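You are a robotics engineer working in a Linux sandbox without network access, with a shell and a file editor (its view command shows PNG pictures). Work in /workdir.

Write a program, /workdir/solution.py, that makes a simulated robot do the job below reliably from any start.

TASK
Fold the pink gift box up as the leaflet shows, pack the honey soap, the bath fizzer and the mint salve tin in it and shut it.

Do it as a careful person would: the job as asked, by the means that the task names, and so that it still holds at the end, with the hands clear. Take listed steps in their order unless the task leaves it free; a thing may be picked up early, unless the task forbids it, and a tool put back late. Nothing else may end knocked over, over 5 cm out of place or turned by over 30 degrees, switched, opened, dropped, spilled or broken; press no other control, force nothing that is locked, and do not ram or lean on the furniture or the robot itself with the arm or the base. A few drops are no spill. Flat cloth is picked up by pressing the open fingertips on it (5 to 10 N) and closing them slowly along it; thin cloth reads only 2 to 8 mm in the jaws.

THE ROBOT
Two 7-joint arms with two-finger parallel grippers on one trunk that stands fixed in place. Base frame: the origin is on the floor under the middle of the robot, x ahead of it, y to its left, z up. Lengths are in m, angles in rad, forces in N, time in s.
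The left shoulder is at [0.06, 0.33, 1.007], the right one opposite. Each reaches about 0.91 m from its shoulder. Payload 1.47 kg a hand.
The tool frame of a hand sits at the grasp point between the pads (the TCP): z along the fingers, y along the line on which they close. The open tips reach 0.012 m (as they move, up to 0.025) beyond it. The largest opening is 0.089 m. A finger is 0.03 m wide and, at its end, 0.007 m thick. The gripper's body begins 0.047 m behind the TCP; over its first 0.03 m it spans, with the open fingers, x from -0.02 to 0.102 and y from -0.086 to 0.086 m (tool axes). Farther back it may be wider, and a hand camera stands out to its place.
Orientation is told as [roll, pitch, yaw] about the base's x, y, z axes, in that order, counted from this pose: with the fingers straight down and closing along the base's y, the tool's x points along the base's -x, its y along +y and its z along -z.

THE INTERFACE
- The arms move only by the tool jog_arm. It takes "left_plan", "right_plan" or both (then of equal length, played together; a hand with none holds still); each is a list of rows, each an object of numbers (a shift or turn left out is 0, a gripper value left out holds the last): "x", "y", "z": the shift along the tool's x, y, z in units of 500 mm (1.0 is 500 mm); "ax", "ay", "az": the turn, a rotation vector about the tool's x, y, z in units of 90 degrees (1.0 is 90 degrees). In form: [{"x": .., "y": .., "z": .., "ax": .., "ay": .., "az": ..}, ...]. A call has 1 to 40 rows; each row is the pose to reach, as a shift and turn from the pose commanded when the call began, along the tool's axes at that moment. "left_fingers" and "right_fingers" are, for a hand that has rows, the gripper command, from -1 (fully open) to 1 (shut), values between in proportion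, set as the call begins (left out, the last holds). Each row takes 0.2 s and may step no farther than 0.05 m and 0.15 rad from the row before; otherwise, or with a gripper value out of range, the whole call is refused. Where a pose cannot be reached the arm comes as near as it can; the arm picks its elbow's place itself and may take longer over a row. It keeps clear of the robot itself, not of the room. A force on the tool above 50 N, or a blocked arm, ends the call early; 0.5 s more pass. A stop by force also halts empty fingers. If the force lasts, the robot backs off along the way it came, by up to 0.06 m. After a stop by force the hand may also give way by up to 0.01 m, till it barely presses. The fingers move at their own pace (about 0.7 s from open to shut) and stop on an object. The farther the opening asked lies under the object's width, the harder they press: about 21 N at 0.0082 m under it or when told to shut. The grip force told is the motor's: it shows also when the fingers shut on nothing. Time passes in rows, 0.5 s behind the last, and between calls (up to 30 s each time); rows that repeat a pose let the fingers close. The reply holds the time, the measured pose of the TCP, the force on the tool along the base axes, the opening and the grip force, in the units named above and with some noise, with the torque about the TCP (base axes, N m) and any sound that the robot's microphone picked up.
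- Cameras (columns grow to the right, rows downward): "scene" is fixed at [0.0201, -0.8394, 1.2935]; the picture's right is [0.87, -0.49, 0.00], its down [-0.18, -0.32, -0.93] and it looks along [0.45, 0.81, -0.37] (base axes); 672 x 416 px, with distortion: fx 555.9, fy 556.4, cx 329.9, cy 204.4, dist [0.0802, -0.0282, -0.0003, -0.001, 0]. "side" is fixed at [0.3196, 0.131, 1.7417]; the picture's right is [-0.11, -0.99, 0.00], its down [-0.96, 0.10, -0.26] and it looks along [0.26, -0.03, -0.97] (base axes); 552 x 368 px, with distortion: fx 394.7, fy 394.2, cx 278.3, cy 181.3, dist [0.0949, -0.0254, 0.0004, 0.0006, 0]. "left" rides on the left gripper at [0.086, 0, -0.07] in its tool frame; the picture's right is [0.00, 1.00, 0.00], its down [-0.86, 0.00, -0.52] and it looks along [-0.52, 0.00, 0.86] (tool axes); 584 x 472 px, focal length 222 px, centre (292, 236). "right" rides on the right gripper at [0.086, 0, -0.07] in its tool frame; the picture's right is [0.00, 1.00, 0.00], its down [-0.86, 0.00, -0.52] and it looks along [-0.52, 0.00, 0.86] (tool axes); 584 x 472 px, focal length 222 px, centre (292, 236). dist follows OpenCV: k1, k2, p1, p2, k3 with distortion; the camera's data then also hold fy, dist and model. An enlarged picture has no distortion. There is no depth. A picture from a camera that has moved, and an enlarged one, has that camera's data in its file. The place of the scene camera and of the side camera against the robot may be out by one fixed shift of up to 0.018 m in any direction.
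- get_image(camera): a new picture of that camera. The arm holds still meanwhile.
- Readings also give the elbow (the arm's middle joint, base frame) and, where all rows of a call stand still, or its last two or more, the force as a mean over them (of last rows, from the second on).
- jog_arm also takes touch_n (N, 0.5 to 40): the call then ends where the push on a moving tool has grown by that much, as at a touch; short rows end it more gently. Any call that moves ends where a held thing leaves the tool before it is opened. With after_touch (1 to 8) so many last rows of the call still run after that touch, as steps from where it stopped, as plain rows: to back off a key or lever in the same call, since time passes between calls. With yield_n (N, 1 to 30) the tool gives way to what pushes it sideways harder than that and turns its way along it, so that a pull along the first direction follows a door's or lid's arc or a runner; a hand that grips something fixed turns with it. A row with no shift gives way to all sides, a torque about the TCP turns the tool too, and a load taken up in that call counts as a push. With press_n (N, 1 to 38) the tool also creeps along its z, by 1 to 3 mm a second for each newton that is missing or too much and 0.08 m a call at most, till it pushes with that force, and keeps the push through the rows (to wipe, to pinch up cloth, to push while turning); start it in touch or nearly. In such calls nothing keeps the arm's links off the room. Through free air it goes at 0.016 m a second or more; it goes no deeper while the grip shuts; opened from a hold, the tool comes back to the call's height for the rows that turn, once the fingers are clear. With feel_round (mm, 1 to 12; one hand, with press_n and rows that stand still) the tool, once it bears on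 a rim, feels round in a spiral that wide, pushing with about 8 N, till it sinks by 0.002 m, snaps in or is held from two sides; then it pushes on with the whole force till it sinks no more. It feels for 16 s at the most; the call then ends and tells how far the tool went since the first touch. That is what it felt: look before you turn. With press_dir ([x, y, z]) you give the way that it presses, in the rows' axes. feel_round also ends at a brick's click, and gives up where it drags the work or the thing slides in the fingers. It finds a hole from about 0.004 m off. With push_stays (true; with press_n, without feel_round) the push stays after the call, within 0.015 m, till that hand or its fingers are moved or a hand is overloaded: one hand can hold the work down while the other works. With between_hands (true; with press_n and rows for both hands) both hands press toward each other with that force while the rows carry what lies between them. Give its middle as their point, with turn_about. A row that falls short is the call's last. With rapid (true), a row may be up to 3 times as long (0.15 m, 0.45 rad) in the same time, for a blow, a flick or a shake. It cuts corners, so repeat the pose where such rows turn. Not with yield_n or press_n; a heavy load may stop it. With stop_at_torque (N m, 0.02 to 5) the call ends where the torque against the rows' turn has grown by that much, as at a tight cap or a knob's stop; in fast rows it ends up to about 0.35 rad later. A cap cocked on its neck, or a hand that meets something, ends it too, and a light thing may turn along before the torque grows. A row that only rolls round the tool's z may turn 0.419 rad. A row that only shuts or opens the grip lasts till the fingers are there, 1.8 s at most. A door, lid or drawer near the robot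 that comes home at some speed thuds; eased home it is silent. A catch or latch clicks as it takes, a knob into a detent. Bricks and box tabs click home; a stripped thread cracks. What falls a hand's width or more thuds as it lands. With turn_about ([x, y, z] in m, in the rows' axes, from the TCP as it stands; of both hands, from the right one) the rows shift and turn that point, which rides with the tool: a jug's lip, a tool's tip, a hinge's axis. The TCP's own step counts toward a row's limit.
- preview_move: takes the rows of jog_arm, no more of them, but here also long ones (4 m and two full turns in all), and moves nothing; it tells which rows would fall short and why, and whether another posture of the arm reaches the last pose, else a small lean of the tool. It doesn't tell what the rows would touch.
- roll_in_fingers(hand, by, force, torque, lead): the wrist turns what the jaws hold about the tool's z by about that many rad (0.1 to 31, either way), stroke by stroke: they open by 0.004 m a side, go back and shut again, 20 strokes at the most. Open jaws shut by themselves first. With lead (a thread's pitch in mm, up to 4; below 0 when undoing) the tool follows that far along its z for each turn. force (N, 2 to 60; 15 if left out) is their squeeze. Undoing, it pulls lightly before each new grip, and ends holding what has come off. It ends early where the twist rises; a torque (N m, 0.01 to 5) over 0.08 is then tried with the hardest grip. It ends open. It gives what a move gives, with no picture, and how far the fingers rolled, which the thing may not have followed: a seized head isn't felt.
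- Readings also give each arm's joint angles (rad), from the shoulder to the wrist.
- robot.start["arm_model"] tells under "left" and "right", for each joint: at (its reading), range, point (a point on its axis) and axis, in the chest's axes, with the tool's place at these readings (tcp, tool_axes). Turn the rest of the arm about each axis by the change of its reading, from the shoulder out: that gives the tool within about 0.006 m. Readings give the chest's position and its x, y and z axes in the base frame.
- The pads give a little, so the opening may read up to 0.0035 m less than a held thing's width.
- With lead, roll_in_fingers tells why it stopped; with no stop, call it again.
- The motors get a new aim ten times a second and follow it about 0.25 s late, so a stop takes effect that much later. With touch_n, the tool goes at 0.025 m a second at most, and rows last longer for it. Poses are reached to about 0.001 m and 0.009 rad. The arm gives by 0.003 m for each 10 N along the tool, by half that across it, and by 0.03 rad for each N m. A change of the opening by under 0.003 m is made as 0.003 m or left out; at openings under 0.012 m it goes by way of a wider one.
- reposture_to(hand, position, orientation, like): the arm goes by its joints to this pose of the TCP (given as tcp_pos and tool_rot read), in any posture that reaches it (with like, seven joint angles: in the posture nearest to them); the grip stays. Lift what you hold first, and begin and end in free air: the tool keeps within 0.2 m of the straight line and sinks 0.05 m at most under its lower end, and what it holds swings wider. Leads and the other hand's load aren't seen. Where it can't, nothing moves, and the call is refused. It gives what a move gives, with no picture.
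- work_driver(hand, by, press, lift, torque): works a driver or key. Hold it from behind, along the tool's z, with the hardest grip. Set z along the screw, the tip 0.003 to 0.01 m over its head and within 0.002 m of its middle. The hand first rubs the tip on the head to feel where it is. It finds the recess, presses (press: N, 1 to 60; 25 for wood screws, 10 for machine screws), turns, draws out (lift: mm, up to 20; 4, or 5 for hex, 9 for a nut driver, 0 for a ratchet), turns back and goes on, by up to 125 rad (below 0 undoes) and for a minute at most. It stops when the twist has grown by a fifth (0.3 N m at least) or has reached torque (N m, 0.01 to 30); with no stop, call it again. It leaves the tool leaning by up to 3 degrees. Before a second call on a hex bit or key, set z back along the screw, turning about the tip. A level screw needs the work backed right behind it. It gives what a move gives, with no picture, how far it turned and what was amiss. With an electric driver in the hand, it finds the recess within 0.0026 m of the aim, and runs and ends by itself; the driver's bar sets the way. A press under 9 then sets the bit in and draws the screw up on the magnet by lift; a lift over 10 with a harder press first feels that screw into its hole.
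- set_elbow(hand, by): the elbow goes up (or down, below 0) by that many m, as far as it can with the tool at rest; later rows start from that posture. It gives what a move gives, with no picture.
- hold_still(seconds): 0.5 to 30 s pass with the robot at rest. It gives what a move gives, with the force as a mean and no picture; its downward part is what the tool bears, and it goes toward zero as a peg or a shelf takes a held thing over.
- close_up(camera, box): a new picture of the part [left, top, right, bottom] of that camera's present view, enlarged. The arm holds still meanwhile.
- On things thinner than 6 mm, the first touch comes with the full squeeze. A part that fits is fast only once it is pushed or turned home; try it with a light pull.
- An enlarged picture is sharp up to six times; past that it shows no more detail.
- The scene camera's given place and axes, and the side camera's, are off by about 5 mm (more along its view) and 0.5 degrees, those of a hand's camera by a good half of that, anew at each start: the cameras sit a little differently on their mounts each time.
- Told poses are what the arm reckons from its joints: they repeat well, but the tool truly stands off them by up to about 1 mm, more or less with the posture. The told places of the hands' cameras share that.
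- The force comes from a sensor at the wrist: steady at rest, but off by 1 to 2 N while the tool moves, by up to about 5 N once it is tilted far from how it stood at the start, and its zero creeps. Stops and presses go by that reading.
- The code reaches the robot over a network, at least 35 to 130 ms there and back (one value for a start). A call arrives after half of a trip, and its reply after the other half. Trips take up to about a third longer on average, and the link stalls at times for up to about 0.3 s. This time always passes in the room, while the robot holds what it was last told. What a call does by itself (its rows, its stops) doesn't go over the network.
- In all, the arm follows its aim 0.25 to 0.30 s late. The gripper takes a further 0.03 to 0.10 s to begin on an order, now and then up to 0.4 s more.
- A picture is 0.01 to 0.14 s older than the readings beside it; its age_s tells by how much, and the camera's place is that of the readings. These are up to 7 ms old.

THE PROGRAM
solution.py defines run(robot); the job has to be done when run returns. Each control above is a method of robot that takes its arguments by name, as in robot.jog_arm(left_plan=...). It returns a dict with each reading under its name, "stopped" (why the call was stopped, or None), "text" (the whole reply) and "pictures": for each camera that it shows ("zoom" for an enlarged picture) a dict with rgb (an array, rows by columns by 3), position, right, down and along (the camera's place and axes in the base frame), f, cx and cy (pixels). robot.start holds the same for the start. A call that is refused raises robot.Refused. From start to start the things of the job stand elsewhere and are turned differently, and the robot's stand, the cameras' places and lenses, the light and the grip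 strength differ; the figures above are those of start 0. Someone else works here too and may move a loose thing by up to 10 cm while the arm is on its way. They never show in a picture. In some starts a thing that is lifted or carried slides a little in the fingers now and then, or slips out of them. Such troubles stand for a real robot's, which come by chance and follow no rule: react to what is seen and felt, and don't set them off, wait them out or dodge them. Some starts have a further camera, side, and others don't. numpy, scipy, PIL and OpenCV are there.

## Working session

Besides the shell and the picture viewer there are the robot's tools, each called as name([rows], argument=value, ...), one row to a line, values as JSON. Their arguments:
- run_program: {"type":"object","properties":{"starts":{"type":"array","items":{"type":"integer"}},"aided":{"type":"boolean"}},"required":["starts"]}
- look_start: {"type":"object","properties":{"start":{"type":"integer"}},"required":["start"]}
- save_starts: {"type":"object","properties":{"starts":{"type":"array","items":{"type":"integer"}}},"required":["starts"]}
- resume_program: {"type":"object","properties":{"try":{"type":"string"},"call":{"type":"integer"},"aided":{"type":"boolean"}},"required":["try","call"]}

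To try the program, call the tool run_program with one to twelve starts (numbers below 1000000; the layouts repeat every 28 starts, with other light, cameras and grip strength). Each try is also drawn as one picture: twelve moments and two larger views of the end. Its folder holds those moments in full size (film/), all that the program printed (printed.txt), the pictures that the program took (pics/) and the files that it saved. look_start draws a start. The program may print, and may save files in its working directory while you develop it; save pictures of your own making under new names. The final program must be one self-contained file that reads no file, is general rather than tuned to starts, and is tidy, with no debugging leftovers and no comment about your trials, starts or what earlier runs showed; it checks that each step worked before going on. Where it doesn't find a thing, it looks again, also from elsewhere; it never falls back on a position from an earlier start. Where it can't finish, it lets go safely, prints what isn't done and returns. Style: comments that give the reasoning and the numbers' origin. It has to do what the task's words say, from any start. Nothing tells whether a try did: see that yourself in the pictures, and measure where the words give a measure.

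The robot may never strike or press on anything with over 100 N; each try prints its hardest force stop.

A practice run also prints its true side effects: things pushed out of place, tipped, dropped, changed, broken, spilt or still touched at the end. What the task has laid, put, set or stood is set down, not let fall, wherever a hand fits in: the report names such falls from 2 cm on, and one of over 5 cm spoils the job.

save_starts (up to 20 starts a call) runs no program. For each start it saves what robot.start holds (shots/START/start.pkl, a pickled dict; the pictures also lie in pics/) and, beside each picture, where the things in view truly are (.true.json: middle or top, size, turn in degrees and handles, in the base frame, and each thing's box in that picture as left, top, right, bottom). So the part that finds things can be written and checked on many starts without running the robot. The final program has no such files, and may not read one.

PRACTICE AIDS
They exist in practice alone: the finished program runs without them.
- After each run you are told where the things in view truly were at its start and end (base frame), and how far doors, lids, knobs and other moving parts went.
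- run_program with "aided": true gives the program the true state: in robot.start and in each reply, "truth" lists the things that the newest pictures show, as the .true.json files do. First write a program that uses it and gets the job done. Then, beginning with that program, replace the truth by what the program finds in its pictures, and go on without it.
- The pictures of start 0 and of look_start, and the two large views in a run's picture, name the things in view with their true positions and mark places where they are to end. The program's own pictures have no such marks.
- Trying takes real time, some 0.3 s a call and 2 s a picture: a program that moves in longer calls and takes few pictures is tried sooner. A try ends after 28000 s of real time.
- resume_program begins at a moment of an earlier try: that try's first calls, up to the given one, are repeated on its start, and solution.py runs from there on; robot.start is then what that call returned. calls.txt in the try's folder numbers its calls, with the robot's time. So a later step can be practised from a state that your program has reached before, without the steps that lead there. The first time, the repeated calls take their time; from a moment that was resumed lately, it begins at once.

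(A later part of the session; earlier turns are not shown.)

```bash
cd /workdir; ls dev dev/src; wc -l dev/src/*
```

```text
dev:
bak
blank.png
e1.py
e10.py
e2.py
e3.py
e4.py
e5.py
e6.py
e7.py
e8.py
e9.py
exp.py
geo.py
grip.png
kin.py
leaf.png
lib0.py
mk.sh
mont.py
o1.py
off.py
scenes0.png
scenes1.png
sides.png
src
survey.py
t.png
vis.py

dev/src:
a_geom.py
b_motion.py
c_blank.py
dev_start0.py
dev_util.py
e_fold.py
  136 dev/src/a_geom.py
  115 dev/src/b_motion.py
   45 dev/src/c_blank.py
    1 dev/src/dev_start0.py
   43 dev/src/dev_util.py
  321 dev/src/e_fold.py
  661 total
```

```bash
cd /workdir; cat dev/src/a_geom.py dev/src/b_motion.py
```

```text
import re
import numpy as np
import cv2
from scipy.spatial.transform import Rotation

HANDS = ('left', 'right')
X, Y, Z = np.eye(3)
TOOL_AT_ZERO = np.diag([-1.0, 1.0, -1.0])


def vec(*v):
    return np.array(v, float)


def unit(v):
    return np.asarray(v, float) / np.linalg.norm(v)


def sind(a):
    return np.sin(np.radians(a))


def cosd(a):
    return np.cos(np.radians(a))


def turn(axis, degrees):
    return cv2.Rodrigues(unit(axis) * np.radians(degrees))[0]


def tool(z, x):
    z = unit(z)
    x = unit(np.asarray(x, float) - z * np.dot(x, z))
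    return np.column_stack([x, np.cross(z, x), z])


def tip_reach(width):
    return np.sqrt(55.0 ** 2 - (width / 2 - 9.0) ** 2) - 30.1


def placed(point, rot, on_tool):
    return np.asarray(point, float) - rot @ np.asarray(on_tool, float), rot


class Frame:
    def __init__(self, origin, yaw):
        self.origin, self.yaw = np.array(origin, float), float(yaw)
        self.rot = turn(Z, yaw)

    def tipped(self, pivot, degrees):
        frame = Frame(self.origin, self.yaw)
        frame.rot = self.rot @ turn(X, degrees)
        frame.origin = self.point(pivot) - frame.rot @ pivot
        return frame

    def point(self, p):
        return np.asarray(p, float) @ self.rot.T + self.origin

    def local(self, p):
        return (np.asarray(p, float) - self.origin) @ self.rot

    def pose(self, point, rot, on_tool=(0, 0, 0)):
        return placed(self.point(point), self.rot @ rot, on_tool)


class Chain:
    REST = vec(0.3, 0.1, 0.0, 1.7, 0.0, 1.4, 0.0)
    WEIGHT = vec(0.3, 1.0, 3.0, 0.3, 1.0, 0.3, 0.1)

    def __init__(self, model, chest, axes):
        axes, chest = np.array(axes, float).T, 1000 * np.array(chest)
        self.at = np.array(model['at'])
        self.low, self.high = np.array(model['range']).T
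        self.points = 1000 * np.array(model['point']) @ axes.T + chest
        self.axes = np.array([unit(axes @ a) for a in model['axis']])
        self.tcp = 1000 * axes @ model['tcp'] + chest
        self.rot = Rotation.from_matrix(axes @ np.array(model['tool_axes']).T).as_matrix()

    def forward(self, q):
        rot, shift, points, axes = np.eye(3), np.zeros(3), [], []
        for point, axis, angle in zip(self.points, self.axes, q - self.at):
            points.append(rot @ point + shift)
            axes.append(rot @ axis)
            rot = rot @ cv2.Rodrigues(axis * angle)[0]
            shift = points[-1] - rot @ point
        return rot @ self.tcp + shift, rot @ self.rot, np.array(points), np.array(axes)

    def solve(self, pose, q, relax=40):
        q = np.array(q, float)
        for i in range(relax + 20):
            p, rot, points, axes = self.forward(q)
            miss = np.r_[pose[0] - p, 300 * cv2.Rodrigues(pose[1] @ rot.T)[0].ravel()]
            if i >= relax and np.linalg.norm(miss) < 0.1:
                break
            jac = np.vstack([np.cross(axes, p - points).T, 300 * axes.T])
            inverse = jac.T @ np.linalg.inv(jac @ jac.T + 100 * np.eye(6))
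            step = inverse @ miss
            if i < relax:
                pull = 0.2 * self.WEIGHT * (self.REST - q)
                step += pull - inverse @ (jac @ pull)
            step *= min(1.0, 0.4 / max(np.abs(step).max(), 1e-9))
            q = np.clip(q + step, self.low + 0.03, self.high - 0.03)
        return q, np.linalg.norm(miss)

    def posture(self, pose):
        tries = [self.solve(pose, np.r_[self.REST[:6], roll]) for roll in (-2.0, 0.0, 2.0)]
        return min(tries, key=lambda t: t[1] + self.WEIGHT @ (t[0] - self.REST) ** 2)


def hand_blocks(width):
    tip, half = tip_reach(width), width / 2
    blocks = [(-25, 25, -52, 52, -100, -47), (-38, 38, -52, 52, -250, -100),
              (-61, -25, -18, 18, -118, -79), (72, 109, -15, 15, -102, -63),
              (38, 80, -7, 7, -132, -88)]
    for x, y0, y1, z0, z1 in ((15.5, half, half + 6.3, tip - 43, tip),
                              (8.3, half, half + 12.7, tip - 43, tip - 9),
                              (14, 0.75 * half, half + 22, -50, tip - 43),
                              (10, half, 51 + 0.4 * width, -55 - 0.35 * width, tip - 56)):
        blocks += [(-x, x, y0, y1, z0, z1), (-x, x, -y1, -y0, z0, z1)]
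    return np.array(blocks, float).reshape(-1, 3, 2)


def hand_points(pose, width, spacing=8):
    points = []
    for block in hand_blocks(width):
        lines = [np.linspace(a, b, int((b - a) / spacing) + 2) for a, b in block]
        grid = np.stack(np.meshgrid(*lines), -1).reshape(-1, 3)
        points.append(grid[np.any((grid == block[:, 0]) | (grid == block[:, 1]), axis=1)])
    return np.vstack(points) @ pose[1].T + pose[0]


def gap_to_hand(points, pose, width):
    local = ((points - pose[0]) @ pose[1])[:, None]
    blocks = hand_blocks(width)
    outside = np.maximum(np.maximum(blocks[:, :, 0] - local, local - blocks[:, :, 1]), 0)
    return np.sqrt((outside ** 2).sum(-1).min())


class Trouble(Exception):
    pass


class Hand:
    def __init__(self, rig, name):
        self.rig, self.name = rig, name
        self.aim = self.pose
        self.opening = self.width
        self.loaded = False

    def read(self, key):
        return np.array(self.rig.state[f'{self.name}_{key}'])

    @property
    def pose(self):
        return (1000 * self.read('tcp_pos'),
                Rotation.from_euler('xyz', self.read('tool_rot')).as_matrix() @ TOOL_AT_ZERO)

    @property
    def width(self):
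        return 1000 * float(self.read('width'))

    @property
    def force(self):
        return self.read('contact_force')

    def where(self, on_tool):
        p, rot = self.pose
        return p + rot @ np.asarray(on_tool, float)

    def row(self, pose):
        p, rot = self.aim
        shift = rot.T @ (pose[0] - p) / 500
        twist = cv2.Rodrigues(rot.T @ pose[1])[0].ravel() / (np.pi / 2)
        return dict(zip(('x', 'y', 'z', 'ax', 'ay', 'az'), np.r_[shift, twist].tolist()))

    def follow(self, *poses, step=35.0, swing=7.0, opening=None, rest=0, **options):
        path, last = [], self.aim
        for p, rot in poses:
            twist = cv2.Rodrigues(last[1].T @ rot)[0].ravel()
            count = int(np.ceil(max(np.linalg.norm(p - last[0]) / step,
                                    np.degrees(np.linalg.norm(twist)) / swing, 1)))
            path += [(last[0] + (p - last[0]) * t, last[1] @ cv2.Rodrigues(twist * t)[0])
                     for t in np.arange(1, count + 1) / count]
            last = p, rot
        path += [last] * rest
        if opening is not None:
            self.opening = opening
            options[f'{self.name}_fingers'] = float(np.clip(1 - opening / 44.45, -1, 1))
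        false_alarms = 0
        while path:
            part = path[:40]
            reply = self.rig.call('jog_arm', **{f'{self.name}_plan': [self.row(p) for p in part]}, **options)
            stop = reply['stopped']
            if not stop and 'out of reach' not in reply['text']:
                self.aim, path = part[-1], path[40:]
                continue
            self.aim = self.pose
            if not stop:
                print('ALARM', reply['text'][:400], self.read('joint angles'))
                raise Trouble(f'the {self.name} hand cannot reach')
            if 'held thing' not in stop or self.loaded or false_alarms == 3:
                return False
            false_alarms += 1
            print('ALARM', stop)
            done = re.search(r'row (\d+)', stop)
            path = path[int(done.group(1)) - 1 if done else 0:]
        return True

    def shift(self, by, **options):
        return self.follow((self.aim[0] + np.asarray(by, float), self.aim[1]), **options)

    def grip(self, opening):
        self.follow(opening=opening, rest=2)

    def touch(self, by, newtons=3.0):
        return not self.shift(by, step=2.5, touch_n=newtons)

    def press(self, newtons, rows=8, shift=(0, 0, 0)):
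        self.shift(shift, rest=rows, press_n=newtons, push_stays=True, press_dir=(self.aim[1].T @ -Z).tolist())
        self.aim = self.pose

    def let_up(self, by=15.0):
        self.aim = self.pose
        self.shift(by * Z)
        self.aim = self.pose

    def repose(self, pose, then=()):
        chain = self.rig.chains[self.name]
        poses = [pose, *then]
        q, miss = chain.posture(poses[-1])
        for earlier in poses[-2::-1]:
            q, miss = chain.solve(earlier, q, relax=5)
        angles = Rotation.from_matrix(pose[1] @ TOOL_AT_ZERO.T).as_euler('xyz')
        self.rig.call('reposture_to', hand=self.name, position=(pose[0] / 1000).tolist(),
                      orientation=angles.tolist(), like=q.tolist())
        self.aim = pose


class Rig:
    def __init__(self, robot):
        self.robot, self.state = robot, dict(robot.start)
        start = robot.start
        if 'arm_model' not in start:
            start = START0
        self.chains = {h: Chain(start['arm_model'][h], start['chest position'], start['chest axes']) for h in HANDS}
        self.left, self.right = (Hand(self, h) for h in HANDS)

    def call(self, control, **arguments):
        reply = getattr(self.robot, control)(**arguments)
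        self.state.update(reply)
        return reply
```

```bash
cd /workdir; cat dev/src/c_blank.py dev/src/e_fold.py
```

```text
HALF_X, HALF_Y, WALL, MID = 86.5, 81.5, 49.1, 1.5
EAR_Y, RIM = 78.2, 6.7


def cut_panels():
    """name: (parent, point on its crease, way out from the crease, outline), all on the flat blank."""
    def across(y0, x0, y1, x1):
        return [(-x0, y0), (x0, y0), (x1, y1), (-x1, y1)]
    panels = {'base': (None, None, None, across(-HALF_Y, HALF_X, HALF_Y, HALF_X)),
              'front': ('base', -HALF_Y * Y, -Y, across(-HALF_Y, 88.5, -130.6, 88.5)),
              'rim': ('front', -130.6 * Y, -Y, across(-130.6, 84, -137.3, 84)),
              'inner': ('rim', -137.3 * Y, -Y, across(-137.3, 84, -184.2, 81)),
              'back': ('base', HALF_Y * Y, Y, across(HALF_Y, HALF_X, 130.6, HALF_X)),
              'lid': ('back', 130.6 * Y, Y, across(130.6, 82.3, 284, 82.3)),
              'flap': ('lid', 284 * Y, Y, across(284, 77, 324.5, 65.5))}
    wing = [(82.3 + s, 137.3 + s * s / 36.5) for s in np.linspace(0, 40.5, 6)] + [(122.8, 262), (82.3, 277)]
    for s in (-1, 1):
        for name, parent, crease, out, outline in (
                ('side', 'base', s * HALF_X * X, s * X, [(HALF_X, -EAR_Y), (135.7, -EAR_Y), (135.7, EAR_Y), (HALF_X, EAR_Y)]),
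                ('front ear', ('side', s), -EAR_Y * Y, -Y, [(90, -EAR_Y), (134.2, -EAR_Y), (134.2, -116.5), (124.5, -137.5), (90, -137.5)]),
                ('back ear', ('side', s), EAR_Y * Y, Y, [(89.5, EAR_Y), (133.5, EAR_Y), (133.5, 116), (124, 135.5), (89.5, 135.5)]),
                ('wing', 'lid', s * 82.3 * X, s * X, wing)):
            panels[name, s] = parent, crease, out, [(s * x, y) for x, y in outline]
    return panels


PANELS = cut_panels()


def folded(name, angles):
    """Turn and shift that take a panel from the flat blank to its place at these crease angles."""
    parent, crease, out, _ = PANELS[name]
    if parent is None:
        return np.eye(3), np.zeros(3)
    rot, shift = folded(parent, angles)
    bend, crease = turn(np.cross(out, Z), angles.get(name, 0)), crease + MID * Z
    return rot @ bend, shift + rot @ (crease - bend @ crease)


def pinch(box, angles, name, spot, way, camera):
    """Pose of a hand that pinches a panel; spot, way and camera are told on the flat blank."""
    rot, shift = folded(name, angles)
    return box.pose(rot @ vec(*spot, MID) + shift, rot @ tool(way, camera), (0, 0, tip_reach(3)))




def finger(rot, toward, width):
    return vec(0, np.sign(rot[:, 1] @ toward) * width / 2, tip_reach(width))


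def raised(pose, height):
    return pose[0] + height * Z, pose[1]


def backed(pose, by):
    return pose[0] - by * pose[1][:, 2], pose[1]


class Folder:
    def __init__(self, rig):
        self.rig, self.left, self.right = rig, rig.left, rig.right
        self.locate()

    def locate(self):
        self.box = true_frame(self.rig)

    def wait(self, seconds):
        self.rig.call('hold_still', seconds=seconds)

    def drag(self, hand, goal):
        for i in range(3):
            self.locate()
            way = np.r_[goal - self.box.origin[:2], 0]
            if np.linalg.norm(way) < 5:
                break
            spot = placed(self.box.point((0, 0, 5)), tool(-Z, X), (0, 0, tip_reach(89)))
            if i == 0:
                hand.repose(raised(spot, 120))
            hand.follow(raised(spot, 15), spot, opening=89)
            hand.press(8)
            hand.shift(1.15 * way, step=8, press_n=8)
            hand.let_up(20)
        hand.shift(120 * Z)

    def hold_base(self, hand, end, newtons=30, brace=(0, 0, 0), offset=40):
        rot = tool(vec(0, -end * sind(33), -cosd(33)), end * Y)
        spot = self.box.pose((0, end * offset, 13), rot, (0, 0, tip_reach(89)))
        hand.repose(raised(spot, 130))
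        hand.follow(raised(spot, 80), spot, opening=89)
        hand.press(newtons)
        for _ in range(4):
            sideways = hand.force * vec(1, 1, 0) + self.box.rot @ brace
            if np.linalg.norm(sideways) < 2.5:
                break
            hand.press(newtons, rows=3, shift=sideways / 1.8)
        rep(hand, self.box, 'hold')
        self.locate()

    def leave_base(self, hand, end):
        hand.let_up(15)
        hand.shift(self.box.rot @ vec(0, end * 60, 90))
        hand.shift(self.box.rot @ vec(0, end * 80, 50))

    def edge_lift(self, hand, hinge, out, length, newtons, rise, cam):
        """Raise a flat flap by the friction of one fingertip on its cut edge; ends holding it up."""
        rot = tool(-out * sind(5) - Z * cosd(5), cam)
        tip = finger(rot, out, 40)
        at = lambda r, z: self.box.pose(hinge + r * out + z * Z, rot, tip)
        hand.follow(at(length + 6, 90), opening=40)
        for attempt in range(4):
            hand.follow(at(length + 6, 6), rest=3)
            zero = hand.force
            push = lambda: (hand.force - zero) @ self.box.rot @ out
            height = lambda: self.box.local(hand.where(tip))[2]
            hand.touch(-9 * Z)
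            reach, level = length - newtons / 2, height() - 0.5
            for _ in range(4):
                hand.follow(at(reach, level), step=3, rest=2)
                if push() > newtons - 1:
                    break
                reach -= (newtons - push()) / 1.8
            rep(hand, self.box, 'in', tip)
            while push() > 0.3 * newtons and height() < rise:
                level += 3.3
                reach -= 3.3 * np.tan(np.arcsin((height() + 1.5) / length)) + np.clip((newtons - push()) / 2.5, -1.5, 1.5)
                hand.follow(at(reach, level), step=1.2, rest=1)
            if push() > 0.3 * newtons:
                return at
            hand.follow(at(length + 6, height() + 3), step=4)
            rep(hand, self.box, 'slipped', tip)
            self.locate()
        raise Trouble('no lift')

    def wall_pose(self, side, end, angle, box=None):
        out = vec(side * cosd(angle), 0, sind(angle))
        return (box or self.box).pose(vec(side * HALF_X, end * 20, MID) + 32 * out, tool(-out, end * Y), (0, 0, tip_reach(3)))

    def raise_side(self, lifter, holder, side, end):
        lifter.repose(self.box.pose((side * 120, end * 120, 160), tool(-Z, end * Y)))
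        self.hold_base(holder, -end, 34, 4 * side * X)
        at = self.edge_lift(lifter, vec(side * HALF_X, end * 20, 0), side * X, 49.2, 13, 33, end * Y)
        self.wait(3)
        lifter.follow(at(36, 33.5), at(55, 20), step=4)
        self.locate()
        lifter.follow(at(55, 2), *[at(46 * cosd(a) + MID * sind(a), 49.2 * sind(a) - 8.5 - a / 7) for a in range(15, 91, 3)], step=4)
        lifter.follow(self.wall_pose(side, end, 90), step=5, opening=14)
        lifter.grip(0)
        rep(lifter, self.box, 'pinch')
        if lifter.width < 1.5:
            raise Trouble('side')
        self.leave_base(holder, -end)

    def carry(self, hand, side, end, goal):
        start = self.box
        steps = np.linspace(0, 1, 2 + int(abs(goal.yaw - start.yaw) / 5))[1:]
        hand.follow(*[self.wall_pose(side, end, 90, Frame(start.origin + t * (goal.origin - start.origin), start.yaw + t * (goal.yaw - start.yaw))) for t in steps], step=15)
        self.box = goal

    def crease_side(self, hand, side, end):
        hand.follow(*[self.wall_pose(side, end, a) for a in np.linspace(95, 149, 12)])
        rep(hand, self.box, 'twist')
        self.wait(12)
        rep(hand, self.box, 'twisted')
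        hand.follow(*[self.wall_pose(side, end, a) for a in np.linspace(143, 88, 11)])
        hand.grip(30)
        hand.shift(90 * Z)
        rep(hand, self.box, 'free')

    def ear_pose(self, side, end, angle, wall=88):
        upward, outward = vec(side * cosd(wall), 0, sind(wall)), vec(side * sind(wall), 0, -cosd(wall))
        along = cosd(angle) * end * Y - sind(angle) * outward
        spot = vec(side * HALF_X, end * EAR_Y, MID) + 21 * upward + 36 * along
        return self.box.pose(spot, tool(-upward, -side * along), (0, 0, tip_reach(3)))

    def fold_ear(self, hand, side, end, angle):
        first = start = self.ear_pose(side, end, -8)
        hand.repose(raised(start, 75))
        hand.follow(raised(start, 45), start, opening=36, step=15)
        hand.follow(first, opening=0, rest=3)
        rep(hand, self.box, 'pinch')
        if hand.width < 1.5:
            raise Trouble('ear')
        hand.follow(*[self.ear_pose(side, end, a) for a in np.linspace(0, angle, 24)])
        self.wait(10)
        rep(hand, self.box, 'ear'); print('gap', handgap(self.rig))
        hand.follow(*[self.ear_pose(side, end, a) for a in np.linspace(angle, 88, 9)[1:]])
        hand.grip(24)
        hand.shift(75 * Z)
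        rep(hand, self.box, 'free')

    def raise_front(self, hand):
        at = self.edge_lift(hand, vec(0, -130.6, 0), -Y, 53.6, 13, 38, X)
        rep(hand, self.box, 'lifted')
        self.wait(3)
        hand.follow(at(46, 38), at(60, 22), step=4)
        rep(hand, self.box, 'set')
        self.locate()
        arc = lambda a: at(np.interp(a, (8, 30), (98, 95)) * cosd(a) - WALL, 98 * sind(a) - 11 - a / 7)
        hand.follow(at(60, 2))
        for a in range(8, 90, 12):
            hand.follow(*[arc(a + b) for b in (0, 4, 8, 12)], step=4)
        rep(hand, self.box, 'arc')
        self.wait(5)
        hand.follow(at(-10, 74), at(36, 62), at(60, 62), at(60, 110), step=12)
        rep(hand, self.box, 'free')

    def astride(self, inner, lean, width):
        rot = tool(Y * sind(lean) - Z * cosd(lean), X)
        return self.box.pose((0, *inner), rot, finger(rot, Y, width))

    def roll_front(self, hand):
        hand.follow(self.astride((-175, 110), 45, 50), opening=50)
        hand.follow(*[self.astride(p, 45, 50) for p in ((-175, 60), (-146, 62), (-114, 80), (-82, 85), (-62, 82))], step=8)
        rep(hand, self.box, 'upright')
        for inner, z in (((-48, 75), 40), ((-38, 63), 37), ((-35, 48), 34), ((-38, 32), 28), ((-46, 20), 20), ((-52, 15), 15), ((-58, 11), 11)):
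            span = vec(*inner) - (-83, z)
            width, lean = np.linalg.norm(span), np.degrees(np.arctan2(span[1], span[0]))
            hand.follow(self.astride(inner, lean, width), step=3, swing=4, opening=width)
            rep(hand, self.box, f'roll {inner}', finger(hand.aim[1], self.box.rot @ Y, width))
        for y, w in ((-63, 20), (-68, 15), (-73, 0), (-77, 0), (-81, 0), (-85, 0)):
            hand.follow(self.astride((y, 10), 0, max(w, 10)), step=3, opening=w, rest=3)
            rep(hand, self.box, f'shut {y} g{hand.read("grasp_force")}', finger(hand.aim[1], self.box.rot @ Y, hand.width))
            if hand.width < 10.5: break

    def take(self, hand, pose, opening, then=(), away=60):
        hand.repose(backed(pose, away), [pose, *then])
        hand.follow(backed(pose, away - 5), opening=opening)
        hand.follow(pose, step=15)
        hand.follow(opening=0, rest=3)
        rep(hand, self.box, 'pinch')
        if hand.width < 1.5:
            raise Trouble('missed')

    def crease(self, hand, grip, start, angle, seconds=10):
        hand.follow(*[grip(a) for a in np.linspace(start, angle, 24)[1:]])
        self.wait(seconds)
        rep(hand, self.box, f'twisted gap {handgap(self.rig)}')
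        hand.follow(*[grip(a) for a in np.linspace(angle, 0.68 * (angle - 17), 9)[1:]])

    def let_go(self, hand, away=70):
        hand.grip(24)
        hand.follow(backed(hand.aim, away))
        rep(hand, self.box, 'free')

    def hold_rim(self, hand, x=30, newtons=12):
        spot = self.astride((-78, 60), 40, 0)
        spot = spot[0] + self.box.rot @ vec(x, 0, 0), spot[1]
        hand.follow(raised(spot, 40), spot, opening=0)
        hand.press(newtons)
        rep(hand, self.box, 'rim', (0, 0, tip_reach(0)))
        self.locate()

    def back_ear(self, hand, side):
        grip = lambda a: pinch(self.box, {('side', side): 89.5, ('back ear', side): a}, ('back ear', side), (side * 107.5, EAR_Y + 36), -side * X, -side * Y)
        self.take(hand, grip(-10), 36, [grip(70)])
        self.crease(hand, grip, -10, 146)
        self.let_go(hand)

    def front_grip(self, box, x=0):
        return box.pose((x, -78.2, 20), tool(-Z, X), (0, 0, tip_reach(10)))

    def wing_grip(self, side, back, angle, slant):
        way = -Y * cosd(slant) - side * X * sind(slant)
        return pinch(self.box, {'back': back, ('wing', side): angle}, ('wing', side), (side * 114.5, 240), way, -side * X)

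    def flap_grip(self, back, lid, angle, box=None):
        return pinch(box or self.box, {'back': back, 'lid': lid, 'flap': angle}, 'flap', (0, 300), -Y, X)

    def raise_back(self, goal):
        L, R = self.left, self.right
        R.let_up(25)
        self.locate()
        R.follow(raised(self.front_grip(self.box), 55), opening=30)
        R.follow(self.front_grip(self.box), step=15)
        R.grip(0)
        rep(R, self.box, 'front')
        self.box = goal
        R.follow(raised(self.front_grip(goal), 0.5), step=15)
        tipped = goal.tipped(vec(0, -83, 0), 15)
        R.follow(*[self.front_grip(goal.tipped(vec(0, -83, 0), a)) for a in (5, 10, 15)], swing=3)
        rep(R, self.box, 'tipped')
        self.take(L, self.flap_grip(-2, -1, 0, tipped), 40)
        for a in range(15, 91, 15):
            L.follow(*[backed(self.flap_grip(b, 0, 0, tipped), 2) for b in (a - 10, a - 5, a)], step=12)
            rep(L, self.box, f'back {a}')
        self.wait(10)
        L.follow(*[self.flap_grip(b, 0, 0, tipped) for b in range(85, 45, -5)], step=15)
        self.let_go(L)
        R.follow(*[self.front_grip(goal.tipped(vec(0, -83, 0), a)) for a in (10, 5, 0)], swing=3)
        rep(R, self.box, 'level')

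    def fold_wing(self, side, back=38):
        L = self.left
        first = lambda a: self.wing_grip(side, back, a, 18)
        self.take(L, first(0), 80, [first(60)])
        self.crease(L, first, 0, 120, 6)
        L.grip(24)
        L.follow(*[self.wing_grip(side, back, 69, s) for s in (18, 35, 52, 68)])
        L.follow(opening=0, rest=3)
        rep(L, self.box, 'again')
        L.follow(*[self.wing_grip(side, b, 69, 68) for b in (32, 26)], step=15)
        self.crease(L, lambda a: self.wing_grip(side, 26, a, 68), 69, 150)
        L.follow(*[self.wing_grip(side, b, 90, 68) for b in (32, back)], step=15)
        self.let_go(L)

    def fold_flap(self, back=38):
        L = self.left
        self.take(L, self.flap_grip(back, 0, 0), 80)
        L.follow(*[self.flap_grip(b, 0, 0) for b in (32, 26, 20)], step=15)
        self.crease(L, lambda a: self.flap_grip(20, 0, a), 0, 122, 6)
        L.follow(*[self.flap_grip(b, 0, 70) for b in (26, 32, 36)], step=15)
        self.let_go(L)

    def lid_hand(self, spot, lean):
        rot = tool(-Y * sind(lean) - Z * cosd(lean), X)
        return self.box.pose((0, *spot), rot, finger(rot, -Y, 89))

    def on_lid(self, ajar, gap=0):
        lean = min(40, ajar + 7)
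        reach = (89 * cosd(lean) - MID - gap) / cosd(ajar) if ajar <= 33 else np.interp(ajar, (33, 80), (73, 95))
        clear = MID + 6.3 * max(0, sind(ajar - lean))
        return self.lid_hand((HALF_Y - reach * cosd(ajar) + clear * sind(ajar), MID + WALL + reach * sind(ajar) + clear * cosd(ajar)), lean)

    def tucker(self, y, z):
        rot = tool(Y * sind(55) - Z * cosd(55), X)
        return self.box.pose((0, y, z), rot, (0, 6.3 * np.sign(rot[2, 1]), tip_reach(0)))

    def shut_lid(self):
        L, R = self.left, self.right
        R.repose(self.tucker(-130, 110))
        R.follow(self.tucker(-100, 45), self.tucker(-84, 40), opening=0, step=12)
        swing = lambda a, r: self.lid_hand((HALF_Y + r * cosd(a) + 5, MID + r * sind(a)), 40)
        L.repose(self.lid_hand((310, 170), 40))
        L.follow(self.lid_hand((300, 90), 40), opening=89)
        L.follow(*[swing(a, np.interp(a, (65, 88), (178, 145))) for a in range(24, 89, 4)], step=12)
        rep(L, self.box, 'upright')
        for a in (70, 50, 35, 22):
            L.follow(*[self.on_lid(b, 5) for b in (a + 10, a + 5, a)], step=6)
            rep(L, self.box, f'ajar {a}')
        R.follow(self.tucker(-105, 45), self.tucker(-108, 88), self.tucker(-88, 89), step=10)
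        self.box = Frame(self.box.point((0, 5, 0)), self.box.yaw)
        for y, z in ((-80, 86), (-72, 83), (-63, 80)):
            R.follow(self.tucker(y, z), step=3)
            rep(R, self.box, f'push {y}')
        for a, y, z in ((19, -63, 72), (16, -64, 66), (13, -67, 65), (10, -70, 65)):
            L.follow(self.on_lid(a), step=3)
            R.follow(self.tucker(y, z), step=3)
            rep(R, self.box, f'down {a} L{L.force}')
        zoom(self.rig, self.box.point((0, 0, 50)), size=130)
        R.follow(self.tucker(-100, 70), self.tucker(-140, 110), step=10)
        for a in (6, 2):
            L.follow(self.on_lid(a, 1), step=2)
            rep(L, self.box, f'home {a}')
        L.press(14)
        rep(L, self.box, f'press')
        self.wait(10)
        for h in (6, 15, 100):
            L.let_up(h)
            rep(L, self.box, 'up')
        for t in range(3):
            self.wait(20)
            rep(L, self.box, 'later')
        zoom(self.rig, self.box.point((0, 0, 50)), size=130)
```

```bash
cd /workdir; cat dev/src/dev_util.py; cat dev/e10.py; cat dev/off.py; cat dev/vis.py; cat dev/mont.py; cat dev/mk.sh
```

```text
np.set_printoptions(precision=1, suppress=True, linewidth=200)
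SHORT={'right side':'RS','left side':'LS','right front ear':'RFE','left front ear':'LFE','right back ear':'RBE','left back ear':'LBE','front wall':'FW','wall top':'WT','inner wall':'IW','back wall':'BW','lid':'LID','lid flap':'FL','right lid wing':'RW','left lid wing':'LW'}
def truth(rig):
    return {t['name'].replace('pink gift box ',''):t for t in rig.state.get('truth',[])}
def true_frame(rig):
    T=truth(rig); t=T['pink gift box']; c=1000*np.array(t['centre']); c[2]=740
    yaw=t['yaw']
    if 'left side' in T and 'right side' in T and 'back wall' in T and 'front wall' in T:
        a=np.array(T['right side']['pivot'])-T['left side']['pivot']; b=np.array(T['back wall']['pivot'])-T['front wall']['pivot']
        yaw=np.degrees(np.arctan2(a[1]-b[0],a[0]+b[1]))
    return Frame(c,yaw)
SEEN={}
def angs(rig):
    T=truth(rig); ch=[n for n in SHORT if n in T and abs(T[n]['now']-SEEN.get(n,0))>0.9]
    for n in ch: SEEN[n]=T[n]['now']
    s=' '.join(f"{SHORT[n]}={T[n]['now']:.0f}" for n in ch)
    if 'pink gift box' in T:
        t=T['pink gift box']; b=f" box={[int(round(1000*x)) for x in t['centre']]},{t['yaw']:.0f},{t['tilt']}"
        if b!=SEEN.get('box'): s+=b; SEEN['box']=b
    return s
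def rep(h,F,tag='',pt=(0,0,0)):
    st=h.rig.state
    extra=[l[:90] for l in st['text'].split('\n') if 'reach' in l or 'sound' in l or 'heard' in l or 'click' in l]
    print(tag,h.name[0],','.join(f'{v:.0f}' for v in F.local(h.where(pt))),'F'+','.join(f'{v:.0f}' for v in F.rot.T@h.force),f'w{h.width:.1f}',angs(h.rig),(st['stopped'] or '')[:50],*extra)
def zoom(rig,P,cam='scene',size=150):
    if not hasattr(rig,'cams'): rig.cams={}
    c=rig.cams.get(cam) if cam in ('scene','side') else None
    if c is None:
        c=rig.robot.start.get('pictures',{}).get(cam) if cam in ('scene','side') else None
        if c is None: c=rig.call('get_image',camera=cam)['pictures'][cam]
        rig.cams[cam]=c
    d=np.array(P)-1000*np.array(c['position']); z=d@c['along']; u=c['cx']+c['f']*(d@c['right'])/z; v=c['cy']+c['f']*(d@c['down'])/z; r=c['f']*size/z
    H,W=c['rgb'].shape[:2]
    return rig.call('close_up',camera=cam,box=[int(max(0,u-r)),int(max(0,v-r*.75)),int(min(W,u+r)),int(min(H,v+r*.75))])
def handgap(rig,a=None,wa=None):
    return round(float(gap_to_hand(hand_points(rig.left.pose,rig.left.width),rig.right.pose,rig.right.width)))
import pickle, os
def shot(rig,hand,tag):
    r=rig.call('get_image',camera=hand.name); pic=dict(r['pictures'][hand.name])
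    st={k:v for k,v in rig.state.items() if k not in ('pictures',)}
    st.setdefault('arm_model',START0['arm_model'])
    rig.nshot=getattr(rig,'nshot',0)+1
    pickle.dump((tag,hand.name,pic,st),open(f'v{rig.nshot:03d}.pkl','wb'))
def run(robot):
    rig=Rig(robot); L,R=rig.left,rig.right
    T0=truth(rig); B=true_frame(rig)
    cam=lambda a: vec(cosd(a),sind(a),0)
    R.repose((vec(520,-170,1100),tool(-Z,cam(90))))
    L.repose((vec(520,300,1100),tool(-Z,cam(-90))))
    shot(rig,R,'survey'); shot(rig,L,'survey')
    R.repose((vec(520,-170,1100),tool(-Z,cam(-85))))
    L.repose((vec(520,300,1100),tool(-Z,cam(85))))
    shot(rig,R,'survey'); shot(rig,L,'survey')
    L.repose((vec(420,480,1050),tool(-Z,cam(0))))
    for n in ('honey soap','bath fizzer','mint salve tin'):
        if n not in T0: continue
        p=1000*np.array(T0[n]['centre']); d=p[:2]-(60,-330); far=np.linalg.norm(d)
        p[:2]-=unit(d)*max(20,far-690)
        R.repose((vec(p[0],p[1],860),tool(-Z,vec(*d,0)))); shot(rig,R,n)
    for h,s in ((R,-1),(L,1)):
        d=B.origin[:2]-(60,s*330); far=np.linalg.norm(d); p=B.origin[:2]-unit(d)*max(0,far-660); p[0]=min(p[0],560)
        for a in (-85,0,85):
            h.repose((vec(*p,920),tool(-Z,cam(a)))); shot(rig,h,'cal')
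        h.repose((vec(420,s*400,1050),tool(-Z,cam(0))))
import glob,pickle
src=''.join(open(f).read() for f in sorted(glob.glob('/workdir/dev/src/[a-z]_*.py'))+sorted(glob.glob('/workdir/dev/src/dev_*.py')))
exec(src)
CH={h:Chain(START0['arm_model'][h],START0['chest position'],START0['chest axes']) for h in HANDS}
def mkJ(x,y,yaw=0):
    J=Folder.__new__(Folder); J.box=Frame((x,y,740),yaw); return J
def gap(a,wa,b,wb): return round(min(gap_to_hand(hand_points(a,wa,5),b,wb),gap_to_hand(hand_points(b,wb,5),a,wa)))
def wrist(h,pose):
    q,m=CH[h].posture(pose); P=CH[h].forward(q)[2]
    return round(m),np.round(q,1)
def box_points(box,ang,skip=()):
    out={}
    for n,(_,_,_,o) in PANELS.items():
        if n in skip: continue
        o=np.array(o,np.float32); lo,hi=o.min(0),o.max(0)
        g=[(x,y) for x in np.linspace(lo[0],hi[0],int((hi[0]-lo[0])/5)+2) for y in np.linspace(lo[1],hi[1],int((hi[1]-lo[1])/5)+2) if cv2.pointPolygonTest(o,(float(x),float(y)),True)>=-.01]
        r,t=folded(n,ang); out[n]=box.point(np.c_[np.array(g),np.full(len(g),1.5)]@r.T+t)
    return out
def check(h,pose,w,box,ang,skip=(),other=None,q0=None):
    g={n:gap_to_hand(p,pose,w)-1.5 for n,p in box_points(box,ang,skip).items()}; n=min(g,key=g.get)
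    q,m=CH[h].posture(pose) if q0 is None else CH[h].solve(pose,q0,relax=0)
    P=CH[h].forward(q)[2]
    s=f"miss {m:.0f} q {np.round(q,1)} table {hand_points(pose,w)[:,2].min()-740:.0f} {n} {g[n]:.0f} wrist {np.round(P[5]).astype(int)} elbow z {P[3][2]:.0f}"
    if other: s+=f" hands {gap(pose,w,*other)}"
    return q,s
TRAY={('side',1):90,('side',-1):90,('front ear',1):90,('front ear',-1):90,'front':90,'rim':90,'inner':90,('back ear',1):87,('back ear',-1):87}
import json, numpy as np, cv2
def load(path):
    c=json.load(open(path+'.json')); 
    for k in ('position','right','down','along'): c[k]=np.array(c[k])
    c['bgr']=cv2.imread(path+'.png'); return c
def project(c,P):
    d=np.asarray(P)-c['position']; z=d@c['along']; x=d@c['right']/z; y=d@c['down']/z
    if 'dist' in c and c['dist'] is not None:
        k1,k2,p1,p2,k3=c['dist']; r2=x*x+y*y; g=1+k1*r2+k2*r2*r2+k3*r2**3
        x,y=x*g+2*p1*x*y+p2*(r2+2*x*x), y*g+p1*(r2+2*y*y)+2*p2*x*y
    return np.stack([c['cx']+c['f']*x,c['cy']+c.get('fy',c['f'])*y],-1)
def ortho(c,o,u,v,ur,vr,res):
    U,V=np.meshgrid(np.arange(ur[0],ur[1],res),np.arange(vr[0],vr[1],res))
    P=o+U[...,None]*u+V[...,None]*v
    q=project(c,P).astype(np.float32)
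    return cv2.remap(c['bgr'],q[...,0]-0.5,q[...,1]-0.5,cv2.INTER_CUBIC)
import sys,glob,cv2,numpy as np
# usage: mont.py run [glob] [cols] [width] [from] [to]
run=sorted(glob.glob(f'/workdir/runs/{sys.argv[1]}*'))[-1] if sys.argv[1]!='last' else max(glob.glob('/workdir/runs/*'),key=lambda p:int(p.split('/')[-1].split('_')[0]))
pat=sys.argv[2] if len(sys.argv)>2 else 'pics/*zoom*'
cols=int(sys.argv[3]) if len(sys.argv)>3 else 3; W=int(sys.argv[4]) if len(sys.argv)>4 else 500
f=sorted(x for x in glob.glob(f'{run}/{pat}') if x.endswith('.png'))
if len(sys.argv)>5: f=f[int(sys.argv[5]):int(sys.argv[6]) if len(sys.argv)>6 else None]
ims=[]
H=int(W*0.75)
for x in f:
    im=cv2.imread(x); s=min(W/im.shape[1],H/im.shape[0]); im=cv2.resize(im,None,fx=s,fy=s,interpolation=cv2.INTER_AREA)
    c=np.zeros((H,W,3),np.uint8); c[:im.shape[0],:im.shape[1]]=im[:H,:W]
    cv2.putText(c,x.split('/')[-1][:-4],(3,15),0,0.5,(255,0,0),1); ims.append(c)
while len(ims)%cols: ims.append(np.zeros_like(ims[0]))
cv2.imwrite('/workdir/dev/t.png',np.vstack([np.hstack(ims[i:i+cols]) for i in range(0,len(ims),cols)])); print(run,len(f))
#!/bin/bash
cd /workdir; cat dev/src/[a-z]_*.py dev/src/dev_*.py $1 > solution.py; python3 -m py_compile solution.py
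```

```bash
cd /workdir; ls runs/042_start7 runs/042_start7/pics; python3 dev/mont.py 042_start7 'pics/*' 4 440 4
```

```text
runs/042_start7:
calls.txt
film
film.png
pics
printed.txt
solution.py
v001.pkl
v002.pkl
v003.pkl
v004.pkl
v005.pkl
v006.pkl
v007.pkl
v008.pkl
v009.pkl
v010.pkl
v011.pkl
v012.pkl
v013.pkl

runs/042_start7/pics:
000_left.json
000_left.png
000_right.json
000_right.png
000_scene.json
000_scene.png
000_side.json
000_side.png
004_right.json
004_right.png
005_left.json
005_left.png
009_right.json
009_right.png
010_left.json
010_left.png
014_right.json
014_right.png
016_right.json
016_right.png
018_right.json
018_right.png
021_right.json
021_right.png
023_right.json
023_right.png
026_right.json
026_right.png
029_left.json
029_left.png
032_left.json
032_left.png
034_left.json
034_left.png
/workdir/runs/042_start7 13
```

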